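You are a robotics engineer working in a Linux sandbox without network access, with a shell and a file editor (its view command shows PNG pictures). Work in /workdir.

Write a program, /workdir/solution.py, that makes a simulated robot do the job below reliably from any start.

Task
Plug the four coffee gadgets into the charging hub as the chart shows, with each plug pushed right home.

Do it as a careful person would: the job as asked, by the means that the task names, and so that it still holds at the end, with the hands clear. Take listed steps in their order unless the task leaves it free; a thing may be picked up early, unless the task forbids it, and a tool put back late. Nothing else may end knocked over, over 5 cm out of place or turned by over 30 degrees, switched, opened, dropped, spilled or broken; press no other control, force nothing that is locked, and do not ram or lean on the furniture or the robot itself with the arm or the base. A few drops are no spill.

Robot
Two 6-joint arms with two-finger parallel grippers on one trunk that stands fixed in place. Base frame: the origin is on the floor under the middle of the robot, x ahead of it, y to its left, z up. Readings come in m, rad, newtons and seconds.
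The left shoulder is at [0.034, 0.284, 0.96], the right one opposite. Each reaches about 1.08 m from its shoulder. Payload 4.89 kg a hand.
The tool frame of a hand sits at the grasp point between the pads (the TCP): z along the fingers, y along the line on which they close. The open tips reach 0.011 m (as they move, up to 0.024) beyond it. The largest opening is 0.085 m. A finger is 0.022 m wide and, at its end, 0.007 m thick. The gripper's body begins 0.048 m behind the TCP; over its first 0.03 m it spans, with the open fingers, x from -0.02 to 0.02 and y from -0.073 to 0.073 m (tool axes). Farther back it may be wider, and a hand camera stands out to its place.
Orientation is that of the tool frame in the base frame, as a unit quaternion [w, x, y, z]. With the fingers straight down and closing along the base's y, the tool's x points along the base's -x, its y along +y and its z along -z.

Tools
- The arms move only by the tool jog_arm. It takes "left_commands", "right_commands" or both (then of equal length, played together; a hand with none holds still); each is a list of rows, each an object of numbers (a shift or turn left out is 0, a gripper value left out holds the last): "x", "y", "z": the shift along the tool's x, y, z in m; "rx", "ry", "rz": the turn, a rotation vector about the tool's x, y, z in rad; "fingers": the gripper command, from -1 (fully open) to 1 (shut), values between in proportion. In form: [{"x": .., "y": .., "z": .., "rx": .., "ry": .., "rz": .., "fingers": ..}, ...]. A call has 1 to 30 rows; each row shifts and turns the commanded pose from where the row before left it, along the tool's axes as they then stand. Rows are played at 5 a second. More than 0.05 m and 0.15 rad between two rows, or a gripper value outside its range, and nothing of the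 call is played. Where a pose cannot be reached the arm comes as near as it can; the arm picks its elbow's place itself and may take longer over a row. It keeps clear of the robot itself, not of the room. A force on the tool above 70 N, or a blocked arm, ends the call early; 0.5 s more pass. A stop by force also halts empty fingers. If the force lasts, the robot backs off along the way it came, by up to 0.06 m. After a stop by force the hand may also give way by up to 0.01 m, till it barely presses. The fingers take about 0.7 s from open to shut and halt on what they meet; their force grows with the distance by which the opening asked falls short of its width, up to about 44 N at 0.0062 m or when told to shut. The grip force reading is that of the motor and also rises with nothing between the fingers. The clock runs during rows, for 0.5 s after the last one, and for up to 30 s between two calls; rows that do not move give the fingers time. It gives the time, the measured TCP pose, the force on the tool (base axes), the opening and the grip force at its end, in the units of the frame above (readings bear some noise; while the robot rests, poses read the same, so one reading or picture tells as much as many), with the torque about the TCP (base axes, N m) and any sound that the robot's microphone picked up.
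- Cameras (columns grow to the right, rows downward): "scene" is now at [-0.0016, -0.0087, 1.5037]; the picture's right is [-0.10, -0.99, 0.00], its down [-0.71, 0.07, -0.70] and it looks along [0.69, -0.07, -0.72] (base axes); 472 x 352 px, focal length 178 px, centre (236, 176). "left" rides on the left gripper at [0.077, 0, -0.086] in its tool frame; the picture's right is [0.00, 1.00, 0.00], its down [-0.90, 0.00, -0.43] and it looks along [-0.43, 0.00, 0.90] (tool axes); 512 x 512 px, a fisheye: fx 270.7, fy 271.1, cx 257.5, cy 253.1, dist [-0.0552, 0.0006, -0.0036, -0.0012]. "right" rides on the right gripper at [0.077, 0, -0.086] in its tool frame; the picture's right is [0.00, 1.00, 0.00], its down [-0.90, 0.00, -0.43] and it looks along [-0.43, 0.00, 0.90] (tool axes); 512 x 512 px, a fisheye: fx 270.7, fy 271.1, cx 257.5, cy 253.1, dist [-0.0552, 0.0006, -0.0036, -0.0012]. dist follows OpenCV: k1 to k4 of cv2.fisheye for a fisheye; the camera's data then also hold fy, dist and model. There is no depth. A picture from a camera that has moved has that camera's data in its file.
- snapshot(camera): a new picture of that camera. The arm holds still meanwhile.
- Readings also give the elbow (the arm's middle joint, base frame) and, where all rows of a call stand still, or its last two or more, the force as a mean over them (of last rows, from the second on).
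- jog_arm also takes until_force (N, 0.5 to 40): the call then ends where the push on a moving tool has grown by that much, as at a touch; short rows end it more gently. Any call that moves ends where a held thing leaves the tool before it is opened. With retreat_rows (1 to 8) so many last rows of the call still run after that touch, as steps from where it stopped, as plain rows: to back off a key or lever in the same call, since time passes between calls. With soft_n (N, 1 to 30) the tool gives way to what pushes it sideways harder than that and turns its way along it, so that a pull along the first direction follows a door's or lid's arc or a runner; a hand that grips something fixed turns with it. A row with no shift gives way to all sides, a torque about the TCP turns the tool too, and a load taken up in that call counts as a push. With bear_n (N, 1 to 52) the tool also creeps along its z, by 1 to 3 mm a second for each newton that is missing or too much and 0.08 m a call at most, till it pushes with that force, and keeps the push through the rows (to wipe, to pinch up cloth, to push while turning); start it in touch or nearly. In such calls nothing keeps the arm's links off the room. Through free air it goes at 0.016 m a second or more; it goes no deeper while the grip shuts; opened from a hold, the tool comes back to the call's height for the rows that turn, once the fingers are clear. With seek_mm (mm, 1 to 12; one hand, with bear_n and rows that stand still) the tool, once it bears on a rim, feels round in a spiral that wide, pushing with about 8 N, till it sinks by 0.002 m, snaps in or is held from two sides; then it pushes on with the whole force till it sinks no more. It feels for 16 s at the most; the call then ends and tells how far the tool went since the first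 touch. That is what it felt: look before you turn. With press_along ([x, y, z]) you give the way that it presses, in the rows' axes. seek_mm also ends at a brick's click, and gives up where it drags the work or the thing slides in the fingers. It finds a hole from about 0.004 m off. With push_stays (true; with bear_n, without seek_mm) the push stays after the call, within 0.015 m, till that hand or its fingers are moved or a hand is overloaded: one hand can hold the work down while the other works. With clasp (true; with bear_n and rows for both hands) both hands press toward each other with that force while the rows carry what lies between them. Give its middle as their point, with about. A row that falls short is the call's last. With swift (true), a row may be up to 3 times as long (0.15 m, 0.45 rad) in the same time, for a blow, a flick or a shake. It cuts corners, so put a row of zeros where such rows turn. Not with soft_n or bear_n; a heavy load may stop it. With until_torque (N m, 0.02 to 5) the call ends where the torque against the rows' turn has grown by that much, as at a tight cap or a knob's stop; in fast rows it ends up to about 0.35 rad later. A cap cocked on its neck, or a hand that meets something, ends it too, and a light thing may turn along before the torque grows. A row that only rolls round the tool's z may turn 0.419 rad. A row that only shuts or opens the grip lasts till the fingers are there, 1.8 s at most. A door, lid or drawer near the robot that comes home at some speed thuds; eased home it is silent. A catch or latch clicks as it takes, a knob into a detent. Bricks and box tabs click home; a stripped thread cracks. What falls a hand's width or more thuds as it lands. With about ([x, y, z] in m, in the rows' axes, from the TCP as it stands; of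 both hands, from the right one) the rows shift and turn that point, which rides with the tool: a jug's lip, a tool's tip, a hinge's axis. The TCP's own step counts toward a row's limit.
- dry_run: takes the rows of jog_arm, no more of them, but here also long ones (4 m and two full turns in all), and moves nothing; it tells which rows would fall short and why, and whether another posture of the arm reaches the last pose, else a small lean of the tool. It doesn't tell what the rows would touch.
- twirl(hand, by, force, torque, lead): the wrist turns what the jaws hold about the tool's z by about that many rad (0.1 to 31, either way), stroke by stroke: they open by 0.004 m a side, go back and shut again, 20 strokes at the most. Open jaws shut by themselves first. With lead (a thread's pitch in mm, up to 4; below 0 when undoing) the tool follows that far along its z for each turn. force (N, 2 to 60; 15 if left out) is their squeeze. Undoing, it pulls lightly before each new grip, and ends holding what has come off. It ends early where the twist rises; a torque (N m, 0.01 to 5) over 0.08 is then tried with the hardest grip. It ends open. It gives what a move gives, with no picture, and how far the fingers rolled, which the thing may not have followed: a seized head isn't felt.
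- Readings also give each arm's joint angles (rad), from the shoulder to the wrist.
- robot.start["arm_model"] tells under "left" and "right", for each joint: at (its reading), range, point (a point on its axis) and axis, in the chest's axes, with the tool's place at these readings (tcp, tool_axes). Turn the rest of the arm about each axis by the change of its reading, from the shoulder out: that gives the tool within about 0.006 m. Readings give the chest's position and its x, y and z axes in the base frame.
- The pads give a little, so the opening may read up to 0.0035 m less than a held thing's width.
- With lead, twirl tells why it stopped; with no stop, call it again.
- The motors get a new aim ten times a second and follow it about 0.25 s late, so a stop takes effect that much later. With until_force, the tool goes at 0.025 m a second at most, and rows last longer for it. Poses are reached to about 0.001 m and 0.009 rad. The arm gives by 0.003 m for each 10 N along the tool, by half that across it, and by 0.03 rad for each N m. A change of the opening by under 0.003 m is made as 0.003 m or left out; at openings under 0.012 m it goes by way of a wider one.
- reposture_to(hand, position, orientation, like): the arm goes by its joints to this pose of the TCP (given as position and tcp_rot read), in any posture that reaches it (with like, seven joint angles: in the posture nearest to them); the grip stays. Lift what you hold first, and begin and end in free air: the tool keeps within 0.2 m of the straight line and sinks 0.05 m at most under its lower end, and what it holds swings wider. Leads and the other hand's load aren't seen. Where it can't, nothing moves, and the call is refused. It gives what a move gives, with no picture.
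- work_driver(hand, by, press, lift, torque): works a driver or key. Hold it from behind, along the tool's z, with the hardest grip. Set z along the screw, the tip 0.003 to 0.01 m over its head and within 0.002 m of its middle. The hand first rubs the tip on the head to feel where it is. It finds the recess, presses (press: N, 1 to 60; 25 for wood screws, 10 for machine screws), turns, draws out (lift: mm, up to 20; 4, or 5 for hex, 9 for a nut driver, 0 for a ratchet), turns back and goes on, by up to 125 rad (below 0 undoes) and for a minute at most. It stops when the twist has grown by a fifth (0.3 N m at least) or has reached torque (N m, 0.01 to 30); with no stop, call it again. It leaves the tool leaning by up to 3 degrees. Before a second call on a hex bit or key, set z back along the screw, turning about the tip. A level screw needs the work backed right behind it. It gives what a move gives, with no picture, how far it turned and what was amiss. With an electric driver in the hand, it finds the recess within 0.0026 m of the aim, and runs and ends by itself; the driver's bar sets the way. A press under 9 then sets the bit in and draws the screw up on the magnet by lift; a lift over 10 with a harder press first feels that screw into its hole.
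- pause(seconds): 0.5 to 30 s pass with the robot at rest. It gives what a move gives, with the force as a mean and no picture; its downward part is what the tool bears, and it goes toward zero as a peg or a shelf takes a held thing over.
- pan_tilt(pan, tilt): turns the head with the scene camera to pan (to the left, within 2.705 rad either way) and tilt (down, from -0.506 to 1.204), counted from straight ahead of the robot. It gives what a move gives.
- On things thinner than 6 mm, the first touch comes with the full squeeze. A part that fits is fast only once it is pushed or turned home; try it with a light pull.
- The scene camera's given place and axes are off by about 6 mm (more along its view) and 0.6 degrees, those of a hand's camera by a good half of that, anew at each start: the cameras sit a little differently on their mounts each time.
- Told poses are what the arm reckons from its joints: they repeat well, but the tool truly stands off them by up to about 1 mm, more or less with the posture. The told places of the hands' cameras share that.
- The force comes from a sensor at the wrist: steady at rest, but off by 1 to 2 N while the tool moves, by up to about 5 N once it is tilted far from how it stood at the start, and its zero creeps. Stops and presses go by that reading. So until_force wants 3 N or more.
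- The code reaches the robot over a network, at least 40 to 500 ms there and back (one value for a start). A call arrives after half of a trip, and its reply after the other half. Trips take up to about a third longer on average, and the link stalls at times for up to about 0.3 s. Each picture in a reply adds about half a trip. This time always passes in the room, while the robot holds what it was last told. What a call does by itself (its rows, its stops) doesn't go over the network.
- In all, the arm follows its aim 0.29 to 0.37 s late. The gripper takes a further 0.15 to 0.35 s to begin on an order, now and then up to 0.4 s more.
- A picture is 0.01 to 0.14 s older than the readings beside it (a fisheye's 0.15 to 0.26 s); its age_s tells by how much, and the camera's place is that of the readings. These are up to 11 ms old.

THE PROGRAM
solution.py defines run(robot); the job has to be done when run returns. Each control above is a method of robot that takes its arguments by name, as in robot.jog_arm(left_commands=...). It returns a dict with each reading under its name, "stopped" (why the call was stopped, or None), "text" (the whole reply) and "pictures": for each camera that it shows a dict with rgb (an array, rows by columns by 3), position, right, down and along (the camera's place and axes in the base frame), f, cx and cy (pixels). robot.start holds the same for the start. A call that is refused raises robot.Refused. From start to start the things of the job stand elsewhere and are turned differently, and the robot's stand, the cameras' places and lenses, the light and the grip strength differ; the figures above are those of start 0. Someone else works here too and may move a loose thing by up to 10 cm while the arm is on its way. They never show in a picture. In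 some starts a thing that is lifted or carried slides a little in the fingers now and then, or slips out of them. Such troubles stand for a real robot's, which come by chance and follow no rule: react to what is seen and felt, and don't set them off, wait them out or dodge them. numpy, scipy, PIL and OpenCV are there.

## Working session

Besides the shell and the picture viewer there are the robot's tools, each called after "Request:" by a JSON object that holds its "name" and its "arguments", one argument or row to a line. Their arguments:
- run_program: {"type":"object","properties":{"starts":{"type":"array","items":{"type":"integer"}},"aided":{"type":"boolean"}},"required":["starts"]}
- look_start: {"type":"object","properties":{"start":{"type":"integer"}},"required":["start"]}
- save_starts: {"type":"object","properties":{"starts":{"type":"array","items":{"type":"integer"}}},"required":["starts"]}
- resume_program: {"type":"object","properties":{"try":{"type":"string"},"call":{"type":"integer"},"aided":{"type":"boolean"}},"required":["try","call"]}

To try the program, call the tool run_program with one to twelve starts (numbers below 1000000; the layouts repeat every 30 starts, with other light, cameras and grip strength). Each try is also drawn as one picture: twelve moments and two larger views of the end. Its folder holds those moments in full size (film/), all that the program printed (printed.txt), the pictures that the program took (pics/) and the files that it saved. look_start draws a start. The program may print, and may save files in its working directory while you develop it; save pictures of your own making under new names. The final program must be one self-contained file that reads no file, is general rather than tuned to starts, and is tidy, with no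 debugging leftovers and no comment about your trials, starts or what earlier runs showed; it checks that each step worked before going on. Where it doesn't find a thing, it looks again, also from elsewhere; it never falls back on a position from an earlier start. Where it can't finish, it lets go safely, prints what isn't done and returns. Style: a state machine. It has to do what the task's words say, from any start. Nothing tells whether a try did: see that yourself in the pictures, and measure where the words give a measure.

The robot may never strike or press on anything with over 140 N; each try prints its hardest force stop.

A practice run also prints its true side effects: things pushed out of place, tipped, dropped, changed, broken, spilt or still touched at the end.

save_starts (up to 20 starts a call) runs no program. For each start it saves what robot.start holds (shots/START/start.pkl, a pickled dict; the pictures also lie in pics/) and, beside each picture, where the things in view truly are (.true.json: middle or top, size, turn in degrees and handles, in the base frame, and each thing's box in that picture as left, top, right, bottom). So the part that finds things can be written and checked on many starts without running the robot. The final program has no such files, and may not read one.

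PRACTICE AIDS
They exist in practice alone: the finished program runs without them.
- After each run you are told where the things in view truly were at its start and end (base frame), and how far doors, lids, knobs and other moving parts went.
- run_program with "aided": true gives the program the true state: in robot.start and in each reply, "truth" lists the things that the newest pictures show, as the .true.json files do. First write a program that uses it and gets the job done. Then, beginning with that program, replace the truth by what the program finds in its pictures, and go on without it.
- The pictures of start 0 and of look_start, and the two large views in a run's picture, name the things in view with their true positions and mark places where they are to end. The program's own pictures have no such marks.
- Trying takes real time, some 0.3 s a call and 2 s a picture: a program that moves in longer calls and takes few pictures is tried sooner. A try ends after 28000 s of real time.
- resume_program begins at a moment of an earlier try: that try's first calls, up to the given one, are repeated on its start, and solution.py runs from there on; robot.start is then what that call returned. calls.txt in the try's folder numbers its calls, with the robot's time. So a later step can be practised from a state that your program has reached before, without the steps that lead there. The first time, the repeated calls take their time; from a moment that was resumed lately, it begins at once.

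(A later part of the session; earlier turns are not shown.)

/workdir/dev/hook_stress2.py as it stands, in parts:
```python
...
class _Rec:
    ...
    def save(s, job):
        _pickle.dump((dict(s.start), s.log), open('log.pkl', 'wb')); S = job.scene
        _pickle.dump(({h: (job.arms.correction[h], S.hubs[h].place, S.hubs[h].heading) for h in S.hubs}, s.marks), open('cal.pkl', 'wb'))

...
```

```bash
cd /workdir && sed -n 520,1010p solution.py
```

```text
# ---------------------------------------------------------------- the chart

def label_of(views, socket):
    """The name over a gadget's socket, as the two nearest views show it."""
    grid = wall_grid(socket.place, socket.heading, (-0.037, 0.037), (0.0085, 0.0175), 0.0005)
    views = sorted(views, key=lambda view: np.linalg.norm(view.pose.place - socket.place))[:2]
    return views[0].sample(grid) + views[1].sample(grid)


def find_stripe(tints):
    """The left and right end of the longest level stripe in a picture of 1 mm steps, or None."""
    count, parts, boxes, _ = cv2.connectedComponentsWithStats((tints > 0.16).astype(np.uint8))
    stripes = [k for k in range(1, count) if 120 < boxes[k, 2] < 260 and boxes[k, 3] < 28]
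    if not stripes:
        return None
    rows, columns = np.nonzero(parts == max(stripes, key=lambda k: tints[parts == k].sum()))
    ends = np.array([columns.min(), columns.max()])
    return np.c_[ends, np.polyval(np.polyfit(columns, rows, 1), ends)]


def name_likeness(ink, stripe, label):
    """How well a gadget's label matches the name that is written right of a stripe."""
    along = stripe[1] - stripe[0]
    right, down = np.meshgrid(np.arange(-0.08, 1.05, 0.005), np.arange(-0.15, 0.06, 0.005))
    name = lookup(ink, stripe[1] + right[..., None] * along + down[..., None] * [-along[1], along[0]])
    return max(float(match(name, cv2.resize(label, (width, 21))).max()) for width in range(150, 204, 2))


def read_chart(view, hub, labels):
    """The lead's colour and the index of the gadget's label for each port in turn, or None."""
    axes = attitude(hub.heading, -CHART_LEAN)
    right, up = np.meshgrid(np.arange(-0.45, 0.45, 0.001), np.arange(0.25, -0.25, -0.001))
    grid = Pose(hub.place + hub.axes @ CHART_PLACE, axes).apply(np.dstack([0 * up, -right, up]))
    rgb = view.sample(grid, view.rgb)
    grey = rgb.mean(axis=2)
    stripes = {colour: find_stripe(tint(rgb, colour)) for colour in HUES}
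    if any(stripe is None for stripe in stripes.values()):
        return None
    coloured = sorted(stripes, key=lambda colour: stripes[colour][:, 1].mean())
    ends = np.array([stripes[colour].ravel() for colour in coloured])
    best = (0.6, None)
    for white_row in range(4):
        line, misfit = np.polyfit(np.delete(np.arange(4), white_row), ends, 1, full=True)[:2]
        if misfit[1::2].max() > 30:
            continue
        likeness = np.array([[name_likeness(-grey, (row * line[0] + line[1]).reshape(2, 2), label)
                              for label in labels] for row in range(4)])
        rows, gadgets = linear_sum_assignment(likeness, maximize=True)
        colours = coloured[:white_row] + ["white"] + coloured[white_row:]
        best = max(best, (likeness[rows, gadgets].min(), list(zip(colours, gadgets))), key=lambda b: b[0])
    return best[1]


# ---------------------------------------------------------------- the leads on the table

def plug_shade(kind, colour):
    def shade(forward, left):
        body = (np.abs(forward) < BODY_HALF + 0.0005) & (np.abs(left) < PLUG_WIDTH[kind] / 2 + 0.0008)
        tail = (forward < 0) & (np.abs(left) < 0.004) & (forward > -BODY_HALF - BOOT - 0.006)
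        nose = (forward > 0) & (forward < BODY_HALF + NOSE) & (np.abs(left) < PLUG_WIDTH[kind] / 2 - 0.003)
        return np.select([body | tail, nose], [1.0, 0.6 if colour == "white" else 0.0])
    return shade


def patch(pose, forward, left):
    """A level grid of 1 mm steps round a pose, as a picture with the pose's heading to the right."""
    along, across = np.meshgrid(np.arange(forward[0], forward[1] + 0.0005, 0.001),
                                np.arange(left[1], left[0] - 0.0005, -0.001))
    return pose.place + along[..., None] * ahead(pose.heading) + across[..., None] * leftward(pose.heading)


class TableMap:
    """Where a view shows each lead's colour on the table before the tray, in steps of 1 mm."""

    def __init__(self, view, hub, middle, half_size):
        self.view = view
        self.table = hub.place[2] - PORT_HEIGHT
        x, y = np.meshgrid(*(np.arange(-half, half, 0.001) for half in half_size))
        self.grid = np.dstack([middle[0] + x, middle[1] + y, np.full_like(x, self.table + 0.006)])
        rgb = view.sample(self.grid, view.rgb)
        forward, aside, _ = np.moveaxis(hub.inverse().apply(self.grid), 2, 0)
        seen = (forward < -TRAY_LIP) & (rgb.max(axis=2) > 12)
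        on_table = seen & (forward > -TABLE_DEPTH) & (np.abs(aside) < TABLE_HALF_WIDTH)
        shows = {colour: (tint(rgb, colour) - 0.12) / 0.28 * seen for colour in HUES}
        pale = rgb.min(axis=2)
        pale = np.where(on_table, pale, np.median(pale))
        around = cv2.medianBlur(np.clip(pale, 0, 255).astype(np.uint8), 51)
        contrast = np.maximum(cv2.dilate(pale, np.ones((21, 21), np.uint8)) - around, 0.7 * around + 15.0)
        shows["white"] = ((pale - around) / contrast - 0.2) / 0.6
        self.shows = {colour: np.clip(show, 0, 1).astype(np.float32) for colour, show in shows.items()}

    def at(self, image, points):
        return lookup(image, (points - self.grid[0, 0])[..., :2] / 0.001)

    def points(self, colour):
        """The places that show a colour, one for every 4 square mm."""
        return self.grid[::2, ::2][self.shows[colour][::2, ::2] > 0.5]

    def find_plugs(self, colour):
        """For each thick place of that colour: by kind of plug, the likeness and the pose."""
        show = self.shows[colour]
        bulk = cv2.GaussianBlur(show, (0, 0), 4.5)
        tops = (bulk > 0.55) & (bulk == cv2.dilate(bulk, np.ones((19, 19), np.uint8)))
        templates = {kind: drawn(plug_shade(kind, colour), 0.032, 0.015, 0.001, 0.001) for kind in PLUG_WIDTH}
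        found = []
        for middle in self.grid[tops][np.argsort(-bulk[tops])[:8]]:
            middle[2] = self.table + AXIS_HEIGHT
            best = dict.fromkeys(templates, (-1.0, None))
            for yaw in np.arange(-math.pi, math.pi, math.pi / 30):
                grid = patch(Pose(middle, attitude(yaw)), (-0.046, 0.046), (-0.022, 0.022))
                for kind, template in templates.items():
                    score, place = peak(match(self.at(show, grid), template), grid)
                    if score > best[kind][0]:
                        best[kind] = (score, Pose(place, attitude(yaw)))
            found.append(best)
        return found

    def trace(self, colour, plug):
        """Poses along the cable behind a plug, each facing the plug."""
        show = cv2.GaussianBlur(self.shows[colour], (0, 0), 1.2)
        bends = np.array([(first,) + 4 * (later,) for first in np.linspace(-0.6, 0.6, 25)
                          for later in np.linspace(-0.36, 0.36, 13)])
        place, yaw = plug.apply([-BODY_HALF - BOOT + 0.002, 0.0, 0.0]), plug.heading
        poses, lost = [], 0
        while lost < 8 and len(poses) < CABLE_LENGTH / TRACE_STEP:
            yaws = yaw + np.cumsum(bends, axis=1)
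            paths = place - TRACE_STEP * np.cumsum(np.dstack([np.cos(yaws), np.sin(yaws), 0 * yaws]), axis=1)
            values = self.at(show, paths)
            best = np.argmax(values @ [1.0, 0.9, 0.7, 0.5, 0.4] - 0.7 * (bends ** 2).sum(axis=1))
            place, yaw = paths[best, 0], yaws[best, 0]
            poses.append(Pose(place, attitude(yaws[best, :2].mean())))
            lost = lost + 1 if values[best, 0] < 0.25 else 0
        return poses[:len(poses) - lost]

    def crossings(self, colour, cable):
        """The colours of the other leads that pass over a traced cable."""
        if len(cable) < 2:
            return set()
        places = np.array([pose.place for pose in cable])
        points = np.linspace(places[:-1], places[1:], 4, endpoint=False)
        own = self.at(self.shows[colour], points)
        return {other for other, show in self.shows.items() if (self.at(show, points) - own).max() > 0.5}

    def centred(self, colour, pose):
        """The pose moved sideways onto the cable or plug of that colour, or None if none is near."""
        for within in (0.011, 0.018, 0.025):
            grid = patch(pose, (-0.006, 0.006), (-within, within))
            weights = self.at(self.shows[colour], grid)
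            if weights.sum() > 35:
                middle = np.average(grid.reshape(-1, 3), axis=0, weights=weights.ravel())
                return pose.shifted((middle - pose.place) @ pose.axes[:, 1] * pose.axes[:, 1])
        return None


def likeness(kinds):
    """How much a find of TableMap.find_plugs looks like a plug of either kind."""
    return max(score for score, _ in kinds.values())


def shows_plug(view, colour, socket):
    """Whether a view shows a plug's body of that colour before a socket."""
    rgb = view.sample(patch(socket, (-0.024, -0.008), (-0.002, 0.002)), view.rgb)
    if colour == "white":
        return np.median(rgb.min(axis=2)) > 1.3 * np.median(view.grey)
    return np.median(tint(rgb, colour)) > 0.16


# ---------------------------------------------------------------- a plug's exact pose

def plug_edges(kind, colour, eye):
    """The edges of a plug that an eye sees, as pairs of points in the plug's frame.

    A white flat plug's nose is as pale as its body, so the tip and the shoulders stand in
    for the body's front edge; being short, they are counted twice.
    """
    corners = [(1, 1), (-1, 1), (-1, -1), (1, -1)] if kind == "flat" else [
        (1, 0.41), (0.41, 1), (-0.41, 1), (-1, 0.41), (-1, -0.41), (-0.41, -1), (0.41, -1), (1, -0.41)]
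    outline = np.array(corners) * [PLUG_WIDTH[kind] / 2, PLUG_HEIGHT[kind] / 2]
    following = np.roll(outline, -1, axis=0)
    outward = (following - outline) @ [[0, -1], [1, 0]]
    faces_eye = ((eye[1:] - outline) * outward).sum(axis=1) > 0
    edges = [(np.r_[-BODY_HALF, corner], np.r_[BODY_HALF, corner])
             for corner in outline[faces_eye != np.roll(faces_eye, 1)]]
    pale_nose = (kind, colour) == ("flat", "white")
    for end in (-BODY_HALF,) if pale_nose else (-BODY_HALF, BODY_HALF):
        visible = faces_eye | (eye[0] / end > 1)
        edges += [(np.r_[end, a], np.r_[end, b]) for a, b in zip(outline[visible], following[visible])]
    if pale_nose:
        edges += 2 * [([BODY_HALF + NOSE, 0.0055, 0.002], [BODY_HALF + NOSE, -0.0055, 0.002])]
        edges += 2 * [(np.r_[BODY_HALF, corner], np.r_[BODY_HALF, corner * [0.7, 1.0]]) for corner in outline[:2]]
    return np.array(edges)


def edge_strength(view, image, edges, places, axes):
    """How sharply the image changes across the edges, for each of many poses."""
    ends = view.project(np.einsum("nij,ekj->neki", axes, edges) + places[:, None, None])
    along = ends[:, :, 1] - ends[:, :, 0]
    length = np.linalg.norm(along, axis=-1)
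    across = 0.7 * along[..., None, ::-1] * [1, -1] / (length[..., None, None] + 1e-9)
    points = ends[:, :, :1] + np.linspace(0.1, 0.9, 9)[:, None] * along[:, :, None]
    first, second = (lookup(image, (points + side * across).reshape(len(places), -1, 2)) for side in (1, -1))
    change = np.abs((first - second).reshape(points.shape[:3]).mean(axis=2))
    weight = length.mean(axis=0)
    return np.log1p(change / 4.0) @ weight / weight.sum()


def fit_plug(views, kind, colour, guess, spread):
    """The plug's pose near a guess at which its edges stand out best.

    spread tells how far the guess may be off, along and about each of the plug's axes.
    """
    evidence = [(view, chroma(view.rgb, colour), plug_edges(kind, colour, guess.inverse().apply(view.pose.place)))
                for view in views]
    random = np.random.default_rng(0)
    mean, scatter = np.zeros(6), 1.5 * np.eye(6)
    for _ in range(16):
        trials = random.multivariate_normal(mean, scatter, 600)
        places = guess.apply((trials * spread)[:, :3])
        axes = guess.axes @ Rotation.from_rotvec((trials * spread)[:, 3:]).as_matrix()
        strength = np.mean([edge_strength(*each, places, axes) for each in evidence], axis=0)
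        best = np.argsort(0.015 * (trials ** 2).sum(axis=1) - strength)[:40]
        mean = trials[best].mean(axis=0)
        scatter = 0.7 * np.cov(trials[best].T) + 0.3 * scatter
    change = mean * spread
    return guess @ Pose(change[:3], Rotation.from_rotvec(change[3:]).as_matrix())


# ---------------------------------------------------------------- grasps

def grasp_pose(plug, table, lean=LEAN):
    """The tool with its finger tips on the table, on both sides of a plug or a cable."""
    pose = tool_pose(plug.place, plug.heading, lean)
    tips = FINGER_REACH * pose.axes[:, 2]
    pose.place[:2] -= tips[:2] + 0.004 * ahead(plug.heading)[:2]
    pose.place[2] = table - tips[2] + FINGER_HALF_WIDTH * abs(math.sin(lean)) + 0.0005
    return pose


def hanging_pose(hand, place, height):
    """A plug whose cable hangs down onto a place from a height. High up it tilts, for the arm's reach."""
    part = np.clip((height - 0.12) / 0.3, 0.0, 1.0)
    outward = place - ARM_BASE * [1, SIDE[hand], 1]
    yaw, pitch = part * math.atan2(outward[1], outward[0]), part * 0.95
    boot = place + height * UP + CABLE_BEND * (1 - math.sin(pitch)) * ahead(yaw)
    axes = attitude(yaw, pitch)
    return Pose(boot + (BOOT + BODY_HALF) * axes[:, 0], axes)


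def arcs(end):
    """Ways to lay a lead on the table, each as places from its loose end to the given one."""
    parts = np.linspace(0.0, 1.0, 22)
    shapes = (parts, 0.5 - 0.5 * np.cos(math.pi * parts), parts ** 2, 1 - (1 - parts) ** 2)
    for side, first, bend, shape in itertools.product((1, -1), np.arange(1.3, 3.2, 0.15), np.arange(-0.4, 3.9, 0.15),
                                                      shapes):
        yaws = side * (first - bend * shape)
        steps = LAID_LENGTH / len(parts) * np.column_stack([np.cos(yaws), np.sin(yaws), 0 * yaws])
        yield end + np.vstack([np.cumsum(steps, axis=0)[::-1], np.zeros(3)])


def coil(spot):
    """Places from a lead's loose end round to behind a spot, the way that the lead curls by itself."""
    turns = np.linspace(-0.2, -4.6, 23)
    return spot.apply(np.column_stack([0.095 * np.cos(turns) - 0.085, 0.1 * np.sin(turns) - 0.045,
                                       np.full_like(turns, -AXIS_HEIGHT)]))


def laying_poses(hand, places, held):
    """Tool poses that lower a hanging lead onto places, from its loose end on."""
    heights = HANGING_LENGTH + 0.015 - np.linspace(0.0, LAID_LENGTH, len(places))
    return [hanging_pose(hand, place, height) @ held.inverse()
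            for place, height in [(places[0], LIFT_HEIGHT), *zip(places, heights)]]


def landing(arc):
    """Where the loose plug comes to lie: the stiff cable drags it a little way along the arc."""
    along = arc[3] - arc[11]
    return Pose((2 * arc[0] + arc[10]) / 3, attitude(math.atan2(along[1], along[0])))


def gripper_outline():
    """Points on the outside of the nearly shut gripper, its camera and the wrist."""
    levels = [(0.024, 0.011, 0.022), (-0.012, 0.014, 0.026), (-0.025, 0.02, 0.045), (-0.07, 0.02, 0.067),
              (-0.095, 0.04, 0.042), (-0.16, 0.042, 0.042), (-0.25, 0.045, 0.045)]
    points = [(x * across, y * along, z) for z, across, along in levels for x in (-1, 1) for y in (-1, 1)]
    return np.vstack([points, CAMERA_MOUNT + 0.025 * np.array(list(itertools.product((-1, 1), repeat=3)))])


def room_before_tray(pose, hub, sockets):
    """The gap between the gripper and the tray, the hub and the gadgets."""
    points = hub.inverse().apply(pose.apply(gripper_outline()))
    front = np.where(points[:, 2] < TRAY_HEIGHT - PORT_HEIGHT + 0.003, -TRAY_LIP, 0.0)
    for socket in sockets:
        socket = hub.inverse() @ socket
        aside = points[:, 1] - socket.place[1]
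        face = socket.place[0] - np.clip(aside, -0.065, 0.065) * math.tan(socket.heading)
        front = np.where(np.abs(aside) < 0.09, np.minimum(front, face), front)
    return float((front - points[:, 0]).min())


def crowding(litter, pose, width):
    """How many square mm of the litter are in the way of fingers that take this width at a pose."""
    forward, left, _ = np.abs(pose.inverse().apply(litter) + [0.004, 0.0, 0.0]).T
    return 4.0 * np.sum((forward < FINGER_HALF_WIDTH + 0.004) & (left < width / 2 + FINGER_GAP + FINGER_THICKNESS))


# ---------------------------------------------------------------- what is known

@dataclass
class Gadget:
    hand: str                   # the one on its side of the hub
    socket: Pose
    label: np.ndarray


@dataclass(eq=False)
class Plug:
    colour: str
    kind: str
    port: int
    gadget: Gadget
    home: bool = False
    was_home: bool = False
    was_set_aside: bool = False
    tries: int = 0
    lies: Pose = None                               # on the table, as last seen
    cable: list = field(default_factory=list)       # as far as it can be followed from here
    under: set = field(default_factory=set)         # the colours of the leads that pass over that
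    bad_grasps: list = field(default_factory=list)  # the places at which it could not be taken

    def __str__(self):
        return f"the {self.kind} {self.colour} plug"


@dataclass
class Shift:
    """How a plug is to be moved on the table."""
    hand: str
    hold: Pose                  # on its body or cable
    width: float
    lean: float
    held: Pose                  # the plug in the tool's frame
    spot: Pose


class Scene:
    """The hub, the gadgets and the leads as they were last seen, and what can be done with them."""

    def __init__(self):
        self.hubs = {}          # as each arm reckons it
        self.gadgets = []
        self.plugs = []
        self.litter = {}        # by colour, the places on the table that show it

    @property
    def hub(self):
        return next(iter(self.hubs.values()))

    def table(self, hand):
        return self.hubs[hand].place[2] - PORT_HEIGHT

    def socket_of(self, plug, hand=None):
        if plug.kind == "round":
            return plug.gadget.socket
        return port_pose(self.hubs[hand] if hand else self.hub, plug.port)

    def lead(self, colour):
        return [plug for plug in self.plugs if plug.colour == colour]

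    def other_end(self, plug):
        return next(end for end in self.lead(plug.colour) if end is not plug)

    def fixed_leads(self, plug):
        """The colours of the other leads that have a plug in a socket."""
        return {other.colour for other in self.plugs if other.home} - {plug.colour}

    def update(self, maps):
        """Takes each part of the table from the map that saw it most nearly from above."""
        def nearest(y):
            return np.argmin([np.abs(y - each.view.pose.place[1]) for each in maps], axis=0)

        def is_near(table_map, place):
            return any(maps[nearest(place[1] + margin)] is table_map for margin in (-0.01, 0.01))

        for colour in COLOUR_WEIGHTS:
            points = [table_map.points(colour) for table_map in maps]
            self.litter[colour] = np.vstack([each[nearest(each[:, 1]) == k] for k, each in enumerate(points)])
            finds = [(table_map, kinds) for table_map in maps for kinds in table_map.find_plugs(colour)
                     if is_near(table_map, kinds["round"][1].place)]
            self.place_ends(colour, finds, [maps[nearest(self.socket_of(end).place[1])].view
                                            for end in self.lead(colour)])
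        for plug in self.plugs:
            if plug.lies is not None and plug.colour != "white":
                self.claim_nose(plug)

    def place_ends(self, colour, finds, socket_views):
        """Shares the finds out to a lead's plugs. One that was home counts as out only on good evidence."""
        options = []
        for plug, view in zip(self.lead(colour), socket_views):
            sure = 0.82 if plug.home else 0.68
            doubt = 0.8 if plug.home and plug.kind == "round" else 0.4
            stays = plug.home and shows_plug(view, colour, self.socket_of(plug))
            options.append([(0.0, None, None)] + [
                (kinds[plug.kind][0] - doubt, kinds[plug.kind][1], table_map) for table_map, kinds in finds
                if likeness(kinds) > sure and not stays and self.is_loose(colour, kinds[plug.kind][1])])
        pairs = [(a, b) for a, b in itertools.product(*options)
                 if a[1] is None or b[1] is None or np.linalg.norm(a[1].place - b[1].place) > 0.012]
        for plug, (_, pose, table_map) in zip(self.lead(colour), max(pairs, key=lambda p: p[0][0] + p[1][0])):
            plug.lies, plug.home = pose, plug.home and pose is None
            plug.cable = [] if pose is None else table_map.trace(colour, pose)
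            plug.under = set() if pose is None else table_map.crossings(colour, plug.cable)

    def claim_nose(self, plug):
        """A plug's metal nose looks white, but belongs to its own lead."""
        white = self.litter["white"]
        on_nose = gaps(white, *plug.lies.apply([[BODY_HALF, 0, 0], [BODY_HALF + NOSE, 0, 0]])) < 0.008
        self.litter[plug.colour] = np.vstack([self.litter[plug.colour], white[on_nose]])
        self.litter["white"] = white[~on_nose]

    def is_loose(self, colour, pose):
        """Whether a thing that looks like a plug is away from the plugs of that colour that are home."""
        return all(np.linalg.norm((pose.place - self.socket_of(plug).place)[:2]) > 0.035
                   for plug in self.lead(colour) if plug.home)

    def litter_for(self, plug, steps, gone=()):
        """The places that show a lead, but for this plug, so many steps of its cable and the leads that are gone."""
        own, ends = self.litter[plug.colour], plug.lies.apply([[-BODY_HALF, 0, 0], [BODY_HALF + NOSE, 0, 0]])
        own = own[gaps(own, *ends) > PLUG_WIDTH[plug.kind] / 2 + 0.004]
        for pose in plug.cable[:steps]:
            own = own[gaps(own, pose.place, pose.place) > CABLE_WIDTH + 0.002]
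        return np.vstack([own] + [points for colour, points in self.litter.items()
                                  if colour not in (plug.colour, *gone)])

    def is_open(self, hand, pose):
        """Whether the tool can stand at a pose by the table, and above it."""
        forward, aside, _ = self.hub.inverse().apply(pose.place)
        return (forward > 0.01 - TABLE_DEPTH and abs(aside) < TABLE_HALF_WIDTH
                and min(spare_reach(hand, pose), spare_reach(hand, pose.shifted(CARRY_HEIGHT * UP))) > 0.003
                and room_before_tray(pose, self.hub, [gadget.socket for gadget in self.gadgets]) > 0.003)

    def hands_for(self, plug, lies, margin=0.0):
        """The hands that can take a plug from this pose to its socket; first the one on its gadget's side."""
        def is_able(hand):
            socket, grasp = self.socket_of(plug, hand), grasp_pose(lies, self.table(hand))
            at_socket = tool_pose(socket.apply([-0.025, 0.0, 0.02]), socket.heading, LEAN)
            return (spare_reach(hand, at_socket) > 0.01 and spare_reach(hand, grasp) > margin
                    and self.is_open(hand, grasp))

        hands = [plug.gadget.hand, OTHER[plug.gadget.hand]] if plug.kind == "flat" else [plug.gadget.hand]
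        return [hand for hand in hands if is_able(hand)]

    def hindrance(self, plug, steps, hold, width, gone=()):
        """What speaks against taking a plug, or its cable so many steps behind it."""
        cost = crowding(self.litter_for(plug, steps + 7, gone), hold, width)
        for colour in self.fixed_leads(plug):
            points = self.litter[colour]
            in_the_air = points[self.hub.inverse().apply(points)[:, 0] > -1.3 * TOUCHDOWN]
            cost += np.interp(gaps(in_the_air, hold.place, hold.place).min(initial=1.0), (0.015, 0.04), (150, 0))
        return cost + 200 * sum(np.linalg.norm(place - hold.place) < 0.012 for place in plug.bad_grasps)

    def free_spots(self, plug, wish):
        """Poses near a wished place from which the plug could be put in, with their costs, the cheapest first."""
        litter, other_end = self.litter_for(plug, 25), self.other_end(plug)
        spots = []
        for forward, aside in itertools.product(np.arange(0.06 - TABLE_DEPTH, -0.07, 0.015),
                                                np.arange(0.04 - TABLE_HALF_WIDTH, TABLE_HALF_WIDTH - 0.04, 0.015)):
            place = np.r_[self.hub.apply([forward, aside, 0.0])[:2], plug.lies.place[2]]
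            if other_end.home and np.linalg.norm(place - self.socket_of(other_end).place) > CABLE_LENGTH - 0.08:
                continue
            overhang = np.interp(forward + TABLE_DEPTH, (0.06, 0.16), (0.12, 0.0))
            for yaw in (0.0, 0.5, -0.5, 1.0, -1.0, 1.5, -1.5):
                clearance = gaps(litter, place - 0.03 * ahead(yaw), place + 0.015 * ahead(yaw)).min(initial=1.0)
                closeness = np.interp(clearance, (0.0, 0.03, 0.045), (0.3, 0.025, 0.0))
                cost = np.linalg.norm((place - wish)[:2]) + overhang + closeness + 0.03 * yaw ** 2
                spots.append((cost, Pose(place, attitude(yaw))))
        spots.sort(key=lambda pair: pair[0])
        return list(itertools.islice((pair for pair in spots if self.hands_for(plug, pair[1], 0.035)), 300))

    def plan_shift(self, plug):
        """The easiest way to bring a plug to a free spot, or None."""
        holds = [(0, plug.lies, PLUG_WIDTH[plug.kind], 0.0)]
        holds += [(steps, pose, CABLE_WIDTH, BODY_HALF + BOOT + TRACE_STEP * steps)
                  for steps, pose in enumerate(plug.cable[:30]) if steps >= 3]
        holds = [(0.002 * self.hindrance(plug, *hold[:3]) + 1.5 * hold[3], *hold[1:]) for hold in holds]
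        spots = self.free_spots(plug, plug.lies.apply([-0.04, 0.0, 0.0]))
        best = (math.inf, None)
        for hold_cost, pose, width, behind in sorted(holds, key=lambda hold: hold[0]):
            for hand, lean in itertools.product(HANDS, (0.0, LEAN, -LEAN)):
                for flip in (0.0, math.pi):
                    hold = Pose(pose.place, attitude(pose.heading + flip))
                    grasp = grasp_pose(hold, self.table(hand), lean)
                    grasp_cost = hold_cost + 0.1 * abs(lean) + 0.02 * (abs(hold.heading) - spare_reach(hand, grasp))
```

```bash
cd /workdir && sed -n 1010,1544p solution.py
```

```text
                    grasp_cost = hold_cost + 0.1 * abs(lean) + 0.02 * (abs(hold.heading) - spare_reach(hand, grasp))
                    if not spots or grasp_cost + spots[0][0] > best[0] or not self.is_open(hand, grasp):
                        continue
                    held = grasp.inverse() @ pose.shifted(behind * pose.axes[:, 0])
                    cost, spot = next((pair for pair in spots if self.is_open(hand, pair[1] @ held.inverse())),
                                      (math.inf, None))
                    if grasp_cost + cost < best[0]:
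                        best = (grasp_cost + cost, Shift(hand, hold, width, lean, held, spot))
        return best[1]

    def plan_laying(self, plug, hand, held):
        """Tool poses that lay a hanging lead down, from a free spot for its loose end to before the plug's socket."""
        socket, loose = self.socket_of(plug, hand), self.other_end(plug)
        litter = np.vstack([points for colour, points in self.litter.items() if colour != plug.colour])
        waiting = np.array([other.lies.place for other in self.plugs
                            if other.lies is not None and other.colour != plug.colour]).reshape(-1, 3)
        side = np.sign(self.socket_of(loose).place[1] - socket.place[1])
        options = []
        for places in arcs(socket.apply([-TOUCHDOWN, 0.0, self.table(hand) - socket.place[2]])):
            forward, aside, _ = self.hub.inverse().apply(places).T
            on_table = forward.min() >= 0.04 - TABLE_DEPTH and abs(aside).max() <= TABLE_HALF_WIDTH - 0.05
            if not on_table or forward.max() > -0.07:
                continue
            end = landing(places)
            clearance = gaps(litter, end.apply([-0.035, 0.0, 0.0]), end.apply([0.025, 0.0, 0.0])).min(initial=1.0)
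            nearest = np.linalg.norm(waiting[:, None] - places, axis=2).min(axis=1)
            from_edge = TABLE_DEPTH + self.hub.inverse().apply(end.place)[0]
            cost = (np.interp(clearance, (0.0, 0.03, 0.06), (10.0, 2.5, 0.0))
                    + np.interp(nearest, (0.015, 0.045), (1.5, 0.0)).sum()
                    + np.interp(from_edge, (0.04, 0.07, 0.11), (8.0, 2.0, 0.0))
                    + 0.4 * end.heading ** 2 + 5.0 * (side * (end.place[1] - socket.place[1]) < 0))
            options.append((cost, places, end))
        for _, places, end in sorted(options, key=lambda option: option[0]):
            poses = laying_poses(hand, places, held)
            if min(spare_reach(hand, pose) for pose in poses) > 0.015 and self.hands_for(loose, end, 0.04):
                return poses
        raise Trouble(f"there is no room for the {plug.colour} lead")

    def siding(self, hand):
        return self.hubs[hand] @ Pose(SIDINGS[hand], np.eye(3))

    def is_blocked(self, plug, gone=()):
        return (not self.hands_for(plug, plug.lies)
                or self.hindrance(plug, 0, plug.lies, PLUG_WIDTH[plug.kind], gone) > 30)

    def bight(self, colour):
        """The part of the table that a plugged-in lead spans: its right and left edge and its depth, from the hub."""
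        right, left = sorted(self.hub.inverse().apply(self.socket_of(end).place)[1] for end in self.lead(colour))
        return right - 0.03, left + 0.03, BODY_HALF + 0.4 * math.sqrt(max(CABLE_LENGTH ** 2 - (left - right) ** 2, 0.0))

    def covering(self, colours, right, left, depth):
        """How badly a lead that spans this part of the table would lie over the loose ones of these colours."""
        def inside(poses):
            forward, aside, _ = self.hub.inverse().apply([pose.place for pose in poses]).T
            return np.min([aside - right, left - aside, forward + depth], axis=0).max()

        return sum(np.interp(inside([plug.lies]), (-0.035, 0.0), (0.0, 6.0 if plug.kind == "flat" else 2.5))
                   + np.interp(inside([plug.lies] + plug.cable), (0.0, 0.1), (0.0, 1.0))
                   for plug in self.plugs if plug.colour in colours and plug.lies is not None)

    def ways_with(self, plug, waiting, aside):
        """The costs of putting a lead in now (under None) and of setting it aside (under the hand to do that).

        waiting are the plugs of the leads that still lie where they were seen; aside those set aside, by hand.
        """
        colours = {other.colour for other in waiting}
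        right, left, depth = self.bight(plug.colour)
        spanned = sum(right < self.bight(other.colour)[0] + 0.05 and self.bight(other.colour)[1] - 0.05 < left
                      for other in (*waiting, *aside.values()))
        ways = {None: self.covering(colours, right, left, depth) + 0.6 * spanned}
        if plug.kind == "round" or plug.was_set_aside or self.other_end(plug).was_home:
            return ways
        for hand in self.hands_for(plug, plug.lies):
            if hand not in aside:
                middle = SIDINGS[hand][1]
                ways[hand] = (1.0 + plug.tries + 1.5 * (hand != plug.gadget.hand)
                              + 0.5 * self.covering(colours, middle - 0.1, middle + 0.065, TABLE_DEPTH))
        return ways

    def best_order(self, plugs, gone, aside):
        """The cheapest order in which to begin at these plugs, one of each loose lead: its cost and its steps."""
        best = (math.inf if plugs else 0.0, [])
        for plug in plugs:
            waiting = [other for other in plugs if other is not plug]
            over = {colour for end in self.lead(plug.colour) for colour in end.under}
            effort = (3.0 * self.is_blocked(plug, gone) + 2.0 * (plug.kind == "round")
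                      + 0.7 * sum(other.colour in over for other in waiting))
            for hand, cost in self.ways_with(plug, waiting, aside).items():
                later, steps = self.best_order(waiting, (*gone, plug.colour), {**aside, hand: plug} if hand else aside)
                if effort + cost + later < best[0]:
                    best = (effort + cost + later, [(plug, hand)] + steps)
        return best

    def next_step(self, plugs):
        """The plug to go on with, and the hand that is to set its lead aside, or None if it is to be put in.

        A lead that is half in is finished first. Others are begun at the flat plug, lest that roll over,
        unless several tries have not freed it.
        """
        for plug in plugs:
            if self.other_end(plug).home:
                return plug, None
        ranked = sorted(plugs, key=lambda plug: plug.tries * self.is_blocked(plug) + 2.5 * (plug.kind == "round"))
        firsts = [plug for rank, plug in enumerate(ranked) if self.other_end(plug) not in ranked[:rank]]
        _, steps = self.best_order(firsts, (), {})
        return steps[0]


# ---------------------------------------------------------------- the job

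class Job:
    """The state machine: each state is a method that returns the next one."""

    def __init__(self, robot):
        self.arms = Arms(robot)
        self.scene = Scene()
        self.hand = "right"         # the one at work; the other is parked
        self.parked = set()
        self.unsure = set(HANDS)    # the sides on which the gadgets have to be looked for
        self.troubles = 0
        self.plug = None            # the one being handled
        self.held = None            # its pose in the tool's frame
        self.to_siding = False      # whether its lead is to be set aside
        self.shift = None           # how it is being moved on the table, if it is
        self.socket = None          # the one that it is lined up with

    # ---- helpers

    @property
    def hub(self):
        return self.scene.hubs[self.hand]

    @property
    def table(self):
        return self.scene.table(self.hand)

    @property
    def aim(self):
        return self.arms.aim[self.hand]

    def move(self, *goals, **options):
        self.parked.discard(self.hand)
        self.arms.move(self.hand, *goals, **options)

    def look(self):
        return self.arms.look(self.hand)

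    def park(self, hand):
        if hand not in self.parked:
            self.arms.move(hand, tool_pose([0.55, 0.42 * SIDE[hand], 1.02], 0.0, 0.3))
            self.parked.add(hand)

    def use(self, hand):
        self.park(OTHER[hand])
        self.hand = hand

    def shuffle(self):
        """A small change of viewpoint, which is another after each trouble."""
        return (0.0, 0.03, -0.03, 0.015, -0.015)[self.troubles % 5]

    def sweep(self):
        """The gadgets on the working hand's side."""
        side, views = SIDE[self.hand], []
        for distance in (0.13, 0.22, 0.31, 0.40):
            target = self.hub.apply([0.0, side * distance + self.shuffle(), 0.0])
            self.move(aimed_at(target, (0.02, 0.0, 0.11), self.hub.heading, 0.8), opening=0.05)
            views.append(self.look())
        return [Gadget(self.hand, socket, label_of(views, socket))
                for socket in find_sockets(views, self.hub, (0.12 * side, 0.47 * side))]

    def push_to_rail(self, socket):
        """Slides a gadget back with two finger tips, lifting its front feet over the tray's edge."""
        forward = self.hub.axes[:, 0]
        tips = np.array([-FINGER_HALF_WIDTH, 0.0, 0.021])

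        def short_of_rail():
            return (self.hub.place - self.arms.pose(self.hand).apply(tips)) @ forward

        def is_caught(force):
            self.arms.feel(self.hand, forward * (short_of_rail() + 0.012), force, 0.002)
            return short_of_rail() > 0.006

        place = np.r_[socket.place[:2], self.hub.place[2] + 0.002] - 0.015 * forward
        start = aimed_at(place, tips, self.hub.heading, 0.5)
        over = start.shifted(0.05 * UP - 0.02 * forward)
        self.move(over, start)
        if is_caught(20) and is_caught(40):
            self.arms.feel(self.hand, 0.005 * forward + 0.016 * UP, 25)
            self.move(self.aim.shifted(-0.02 * forward), start)
            is_caught(20)
        self.move(self.aim.shifted(-0.02 * forward), over)

    def view_of_table(self, aside):
        self.move(in_reach(self.hand, tool_pose(self.hub.apply([-0.09, aside, 0.225 - PORT_HEIGHT])), 0.02))
        return self.look()

    def view_of_plug(self):
        """A view from as nearly above the plug as is safe and in reach."""
        lies, sockets = self.plug.lies, [gadget.socket for gadget in self.scene.gadgets]
        for part in np.linspace(0.0, 1.0, 8):
            place = lies.place + (0.077 - 0.089 * part) * ahead(lies.heading) + (0.155 - 0.035 * part) * UP
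            pose = tool_pose(place, lies.heading, part * LEAN)
            if spare_reach(self.hand, pose) > 0.02 and room_before_tray(pose, self.hub, sockets) > 0.04:
                break
        self.move(in_reach(self.hand, pose, 0.005))
        return self.look()

    def sight(self, view, within):
        """Finds the plug anew in a view, near where it was seen last."""
        plug, last = self.plug, self.plug.lies
        table_map = TableMap(view, self.hub, last.place, (within + 0.045, within + 0.045))
        found = [kinds[plug.kind] for kinds in table_map.find_plugs(plug.colour)
                 if likeness(kinds) > 0.65 and last.distance(kinds[plug.kind][1]) < within]
        if not found:
            raise Trouble(f"{plug} is not where it was")
        plug.lies = max(found, key=lambda pair: pair[0] - 3 * last.distance(pair[1]))[1]

    def hover(self, grasp, width):
        """Opens the fingers for this width over a grasp, and looks."""
        high = in_reach(self.hand, grasp.shifted((HOVER_HEIGHT + 0.04) * UP), 0.005)
        self.move(high, grasp.shifted(HOVER_HEIGHT * UP), opening=width + 2 * FINGER_GAP)
        return self.look()

    def take(self, grasp):
        """Lowers the fingers till they are just clear of the table, and shuts them."""
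        self.move(grasp.shifted(0.016 * UP), step=0.02)
        if self.arms.feel(self.hand, -0.0185 * UP, 4):
            if self.arms.pose(self.hand).place[2] > grasp.place[2] + 0.006:
                raise Trouble("something is under the fingers")
            self.move(self.aim.shifted(0.0012 * UP))
        self.arms.grip(self.hand, 0.0)
        self.check_hold()
        self.plug.bad_grasps.clear()

    def check_hold(self):
        if not 0.001 < self.arms.opening(self.hand) < 0.022:
            raise Trouble(f"the fingers do not hold {self.plug}")

    def holds_squarely(self):
        least, most = SQUARE_HOLD[self.plug.kind]
        return least < self.arms.opening(self.hand) < most

    def tool_before(self, socket, gap, lift=0.0):
        """The tool pose that has the held plug's tip this far before a socket."""
        plug = socket.shifted(-(BODY_HALF + NOSE + gap) * socket.axes[:, 0] + lift * UP)
        return plug @ self.held.inverse()

    def depth_in(self, socket):
        tip = (self.arms.pose(self.hand) @ self.held).apply([BODY_HALF + NOSE, 0.0, 0.0])
        return (tip - socket.place) @ socket.axes[:, 0]

    def tow(self, *goals):
        """Carries the plug; a lead whose other end is home must not be pulled taut."""
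        limits = {"until_force": 8} if self.scene.other_end(self.plug).was_home else {}
        self.move(*goals, step=0.02, turn=0.08, **limits)

    def lower_lead(self, top, *way):
        """Takes a hanging lead to the first pose, lets it come to rest, and goes on through the others."""
        self.move(top, step=0.012)
        self.arms.rest(2.0)
        self.move(*way, step=0.02)

    def press(self, stroke, force):
        """Pushes the plug toward its socket unless it has snapped in already; tells whether it has by now."""
        if "snap" not in self.arms.heard:
            self.arms.feel(self.hand, stroke * self.socket.axes[:, 0], force)
        return "snap" in self.arms.heard

    # ---- states

    def orient(self):
        """Goes on with the first thing that is not known yet."""
        if self.troubles >= MOST_TROUBLES:
            return None
        for hand in HANDS:
            if hand not in self.scene.hubs or hand in self.unsure:
                self.use(hand)
                return self.find_gadgets if hand in self.scene.hubs else self.find_hub
        return self.survey if self.scene.plugs else self.read_chart

    def find_hub(self):
        self.move(tool_pose([0.62, 0.04 * SIDE[self.hand] + 4 * self.shuffle(), 0.98], 0.0, 0.5))
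        hub, sightings = find_hub(self.look()), []
        if hub is None:
            raise Trouble("the hub is not to be seen")
        for spot, yaw, lean, roll in CALIBRATION_VIEWS:
            while spare_reach(self.hand, aimed_at(hub.place, spot, yaw, lean, roll)) < 0.015 and abs(yaw) < 1.0:
                yaw -= 0.05 * SIDE[self.hand]
            self.move(aimed_at(hub.place, spot, yaw, lean, roll))
            view = self.look()
            sightings.append((view, find_ports(view, hub)))
        if sum(len(pixels) for _, pixels in sightings) < 14:
            raise Trouble("too few of the hub's ports are to be seen")
        correction, hub, error = calibrate(sightings, hub)
        if error > 0.5:
            raise Trouble("the pictures of the hub do not agree")
        self.arms.correction[self.hand], self.scene.hubs[self.hand] = correction, hub
        return self.orient

    def find_gadgets(self):
        """Sets the gadgets on one side against the rail, which holds them when a plug is pushed in."""
        for gadget in sorted(self.sweep(), key=lambda gadget: -abs(gadget.socket.place[1] - self.hub.place[1])):
            self.push_to_rail(gadget.socket)
        found, known = self.sweep(), self.scene.gadgets
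        if self.scene.plugs:
            for gadget in found:
                same = max(known, key=lambda other: correlation(other.label, gadget.label))
                same.hand, same.socket = gadget.hand, gadget.socket
        else:
            self.scene.gadgets = [gadget for gadget in known if gadget.hand != self.hand] + found
        self.unsure.discard(self.hand)
        return self.orient

    def read_chart(self):
        gadgets = self.scene.gadgets
        if len(gadgets) != 4:
            self.unsure.update(HANDS)
            raise Trouble(f"{len(gadgets)} gadgets were found instead of four")
        approach = tool_pose(self.hub.apply([-0.115, self.shuffle(), 0.25]), self.hub.heading, 0.9)
        self.move(approach, tool_pose(self.hub.apply([0.015, self.shuffle(), 0.25]), self.hub.heading, 1.25))
        rows = read_chart(self.look(), self.hub, [gadget.label for gadget in gadgets])
        self.move(approach)
        if rows is None:
            raise Trouble("the chart cannot be read")
        self.scene.plugs = [Plug(colour, kind, port, gadgets[index])
                            for port, (colour, index) in enumerate(rows) for kind in PLUG_WIDTH]
        return self.orient

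    def survey(self):
        maps = []
        for hand in (self.hand, OTHER[self.hand]):
            self.use(hand)
            for aside in MAP_VIEWS:
                view = self.view_of_table(aside * SIDE[hand] + self.shuffle())
                maps.append(TableMap(view, self.hub, view.pose.place, (0.18, 0.36)))
        self.scene.update(maps)
        return self.choose

    def choose(self):
        scene = self.scene
        loose = [plug for plug in scene.plugs if not plug.home and plug.tries < MOST_TRIES]
        if not loose:
            return None
        seen = [plug for plug in loose if plug.lies is not None]
        if not seen:
            for plug in loose:
                plug.tries += 3
            raise Trouble(f"{loose[0]} is not to be seen")
        plug, siding = scene.next_step(seen)
        plug.tries += 1
        self.plug, self.to_siding = plug, siding is not None
        self.shift = scene.plan_shift(plug) if scene.is_blocked(plug) else None
        if self.shift is not None:
            self.use(self.shift.hand)
            return self.catch
        hands = scene.hands_for(plug, plug.lies)
        if not hands:
            raise Trouble(f"{plug} is out of reach")
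        self.use(siding or hands[0])
        return self.pick

    def catch(self):
        """Takes a plug, or its cable, so as to move it on the table."""
        shift = self.shift
        self.plug.bad_grasps.append(shift.hold.place)
        view = self.hover(grasp_pose(shift.hold, self.table, shift.lean), shift.width)
        table_map = TableMap(view, self.hub, shift.hold.place, (0.06, 0.06))
        hold = table_map.centred(self.plug.colour, shift.hold)
        if hold is None:
            raise Trouble(f"{self.plug} is not where it was")
        for colour in self.scene.fixed_leads(self.plug):
            if crowding(table_map.points(colour), hold, shift.width) > 30:
                raise Trouble(f"the {colour} lead would be caught with {self.plug}")
        if not self.scene.is_open(self.hand, grasp_pose(hold, self.table, shift.lean)):
            raise Trouble(f"there is no room to take {self.plug}")
        self.take(grasp_pose(hold, self.table, shift.lean))
        self.held = shift.held
        return self.lay_down

    def put_back(self):
        """Finds a free spot for the plug in hand. A flat one that stands on edge is tipped over there."""
        if self.plug.kind == "flat" and self.arms.opening(self.hand) < 0.014:
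            self.held = self.held @ Pose(-0.008 * UP, attitude(0.0, 0.0, 0.7 * (-1) ** self.plug.tries))
        for _, spot in self.scene.free_spots(self.plug, self.aim.place):
            if self.scene.is_open(self.hand, spot @ self.held.inverse()):
                self.shift = Shift(self.hand, None, PLUG_WIDTH[self.plug.kind], LEAN, self.held, spot)
                return self.lay_down
        raise Trouble(f"there is no free spot for {self.plug}")

    def lay_down(self):
        """A plug that hangs by its cable is drawn backward onto the spot, so that it lies straight."""
        spot = self.shift.spot
        goal = spot @ self.held.inverse()
        run_up = (0.045 if self.shift.width == CABLE_WIDTH else -0.02) * spot.axes[:, 0]
        lifted = Pose(np.r_[self.aim.place[:2], goal.place[2] + CARRY_HEIGHT], self.aim.axes)
        self.tow(lifted, goal.shifted(run_up + CARRY_HEIGHT * UP), goal.shifted(0.014 * UP))
        self.arms.feel(self.hand, -0.013 * UP, 4)
        return self.let_go

    def pick(self):
        """Takes a plug by its body, so as to put it in. If only one end is to be seen, its width tells which."""
        plug = self.plug
        plug.bad_grasps.append(plug.lies.place)
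        above = self.view_of_plug()
        self.sight(above, 0.06)
        near = self.hover(grasp_pose(plug.lies, self.table), PLUG_WIDTH[plug.kind])
        self.sight(near, 0.025)
        plug.lies = fit_plug([above, near], plug.kind, plug.colour, plug.lies, ON_TABLE_SPREAD)
        self.take(grasp_pose(plug.lies, self.table))
        tool = self.arms.pose(self.hand)
        axes = attitude(angles_of(tool.axes @ FINGERS_DOWN)[0], angles_of(plug.lies.axes)[1])
        self.held = Pose(tool.inverse().apply(plug.lies.place) * [1, 0, 1], tool.axes.T @ axes)
        other = self.scene.other_end(plug)
        if not self.holds_squarely() and other.lies is None and not other.was_home:
            self.plug, other.lies = other, plug.lies
        if not self.holds_squarely():
            return self.put_back
        return self.carry if self.scene.other_end(self.plug).was_home else self.lift_clear

    def lift_clear(self):
        """Draws the whole lead up, away from the table's ends; that rids it of the other leads and of its twist."""
        x, y, _ = self.plug.lies.apply([-0.045, 0.0, 0.0])
        inward = np.clip(y, self.hub.place[1] - LIFT_ZONE, self.hub.place[1] + LIFT_ZONE) - y
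        place = np.array([min(x, self.hub.place[0] - 0.11), y + inward, self.table])
        low = self.aim.shifted(0.05 * UP)
        top = hanging_pose(self.hand, place, LIFT_HEIGHT) @ self.held.inverse()
        self.move(low, low.shifted([0.0, inward, 0.0]), top, step=0.02)
        self.check_hold()
        return self.set_aside if self.to_siding else self.lay_out

    def set_aside(self):
        """Coils a lead down at the table's end, where the others will not come to lie over it."""
        spot = self.scene.siding(self.hand)
        self.plug.was_set_aside = True
        self.lower_lead(*laying_poses(self.hand, coil(spot), self.held))
        self.shift = Shift(self.hand, None, PLUG_WIDTH[self.plug.kind], LEAN, self.held, spot)
        return self.lay_down

    def lay_out(self):
        """Lays a lead down so that its loose end is free, and brings the held plug before its socket."""
        socket = self.scene.socket_of(self.plug, self.hand)
        self.lower_lead(*self.scene.plan_laying(self.plug, self.hand, self.held), self.tool_before(socket, 0.09, 0.015))
        self.socket = socket
        return self.line_up

    def carry(self):
        self.socket = self.scene.socket_of(self.plug, self.hand)
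        lifted = self.aim.shifted(CARRY_HEIGHT * UP)
        before = self.tool_before(self.socket, 0.07, 0.035)
        clear = lifted.shifted([min(before.place[0] - lifted.place[0], 0.0), 0.0, 0.0])
        self.tow(lifted, clear, before, self.tool_before(self.socket, 0.09, 0.015))
        return self.line_up

    def line_up(self):
        """Sees how the plug sits in the fingers and, from close by, where the socket is."""
        plug = self.plug
        if not self.holds_squarely():
            raise Trouble(f"{plug} has slipped in the fingers")
        view, tool = self.look(), self.arms.pose(self.hand)
        seen = fit_plug([view], plug.kind, plug.colour, tool @ self.held, IN_HAND_SPREAD[plug.kind])
        self.held = tool.inverse() @ seen
        self.tow(self.tool_before(self.socket, 0.022))
        place = (find_port if plug.kind == "flat" else find_socket)(self.look(), self.socket, 0.006)
        if place is None:
            raise Trouble(f"the socket for {plug} is not where it was")
        self.socket = Pose(place, self.socket.axes)
        return self.push_home

    def push_home(self):
        """Tries the socket's mouth with light pushes; where the nose enters, pushes till it snaps."""
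        socket, face = self.socket, math.inf
        self.arms.heard = ""
        for left, up in SEARCH_STEPS:
            back = self.aim.shifted(-max(self.depth_in(socket) + 0.004, 0.0) * socket.axes[:, 0])
            self.move(back, self.tool_before(socket.shifted(socket.axes @ [0.0, left, up]), 0.004), step=0.01)
            self.check_hold()
            self.press(0.013, 10)
            face = min(face, self.depth_in(socket))
            if self.press(0.013, 22) or self.depth_in(socket) > face + 0.002:
                self.press(0.025, 32)
                break
        if "snap" not in self.arms.heard:
            raise Trouble(f"{self.plug} does not snap into its socket")
        self.plug.home = self.plug.was_home = True
        return self.let_go

    def let_go(self):
        """Opens wider than any plug, so that nothing stays caught between the fingers, and draws back."""
        self.held = self.socket = self.shift = None
        self.arms.grip(self.hand, np.clip(self.arms.opening(self.hand) + 0.012, 0.028, 0.042))
        away = self.aim.shifted(0.03 * UP - 0.03 * self.aim.axes[:, 2])
        self.move(away, away.shifted([-0.05, 0.0, 0.05]), step=0.02)
        return self.orient

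    def recover(self):
        """After a trouble: lays down what is still held, and takes the hand out of the way."""
        if self.held is None or self.arms.opening(self.hand) < 0.001:
            return self.let_go
        if self.socket is not None:
            if self.plug.kind == "round":
                self.unsure.add(self.hand)
            socket, self.socket = self.socket, None
            self.move(self.aim.shifted(-0.04 * socket.axes[:, 0]), step=0.01)
            return self.put_back
        self.held = None
        upright = tool_pose(self.aim.place, self.hub.heading, LEAN)
        self.move(upright, upright.shifted(min(self.table + 0.1 - upright.place[2], 0.0) * UP), step=0.02)
        self.arms.feel(self.hand, (self.table + 0.03 - self.aim.place[2]) * UP, 4, 0.004)
        return self.let_go

    def finish(self):
        """Takes the hands clear and tells what is not done."""
        for hand in (self.hand, *HANDS):
            try:
                self.arms.grip(hand, 0.03)
                self.park(hand)
                self.arms.grip(hand, FULL_OPENING)
            except (Trouble, self.arms.robot.Refused) as trouble:
                print(f"Trouble: {trouble}.")
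        undone = [str(plug) for plug in self.scene.plugs if not plug.home] if self.scene.plugs else ["any plug"]
        print("Not plugged in: " + ", ".join(undone) + "." if undone else "All eight plugs are home.")


def run(robot):
    """Steps through the states. A trouble leads to recover, unless that has itself failed too often."""
    job = Job(robot)
    state = job.orient
    while state is not None:
        try:
            state = state()
        except (Trouble, robot.Refused) as trouble:
            print(f"Trouble: {trouble}.")
            job.troubles += 1
            state = job.recover if job.troubles < MOST_TROUBLES + 4 else None
    job.finish()
```

```bash
cd /workdir && python3 -c "
from PIL import Image
n=['520_left','522_left','511_left','513_left']
im=Image.new('RGB',(1536,1536))
for i,k in enumerate(n):
    im.paste(Image.open(f'runs/028_start1023/pics/{k}.png').resize((768,768),Image.LANCZOS),((i%2)*768,(i//2)*768))
im.save('/tmp/end1023.png')
"
```

```text
(no output)
```

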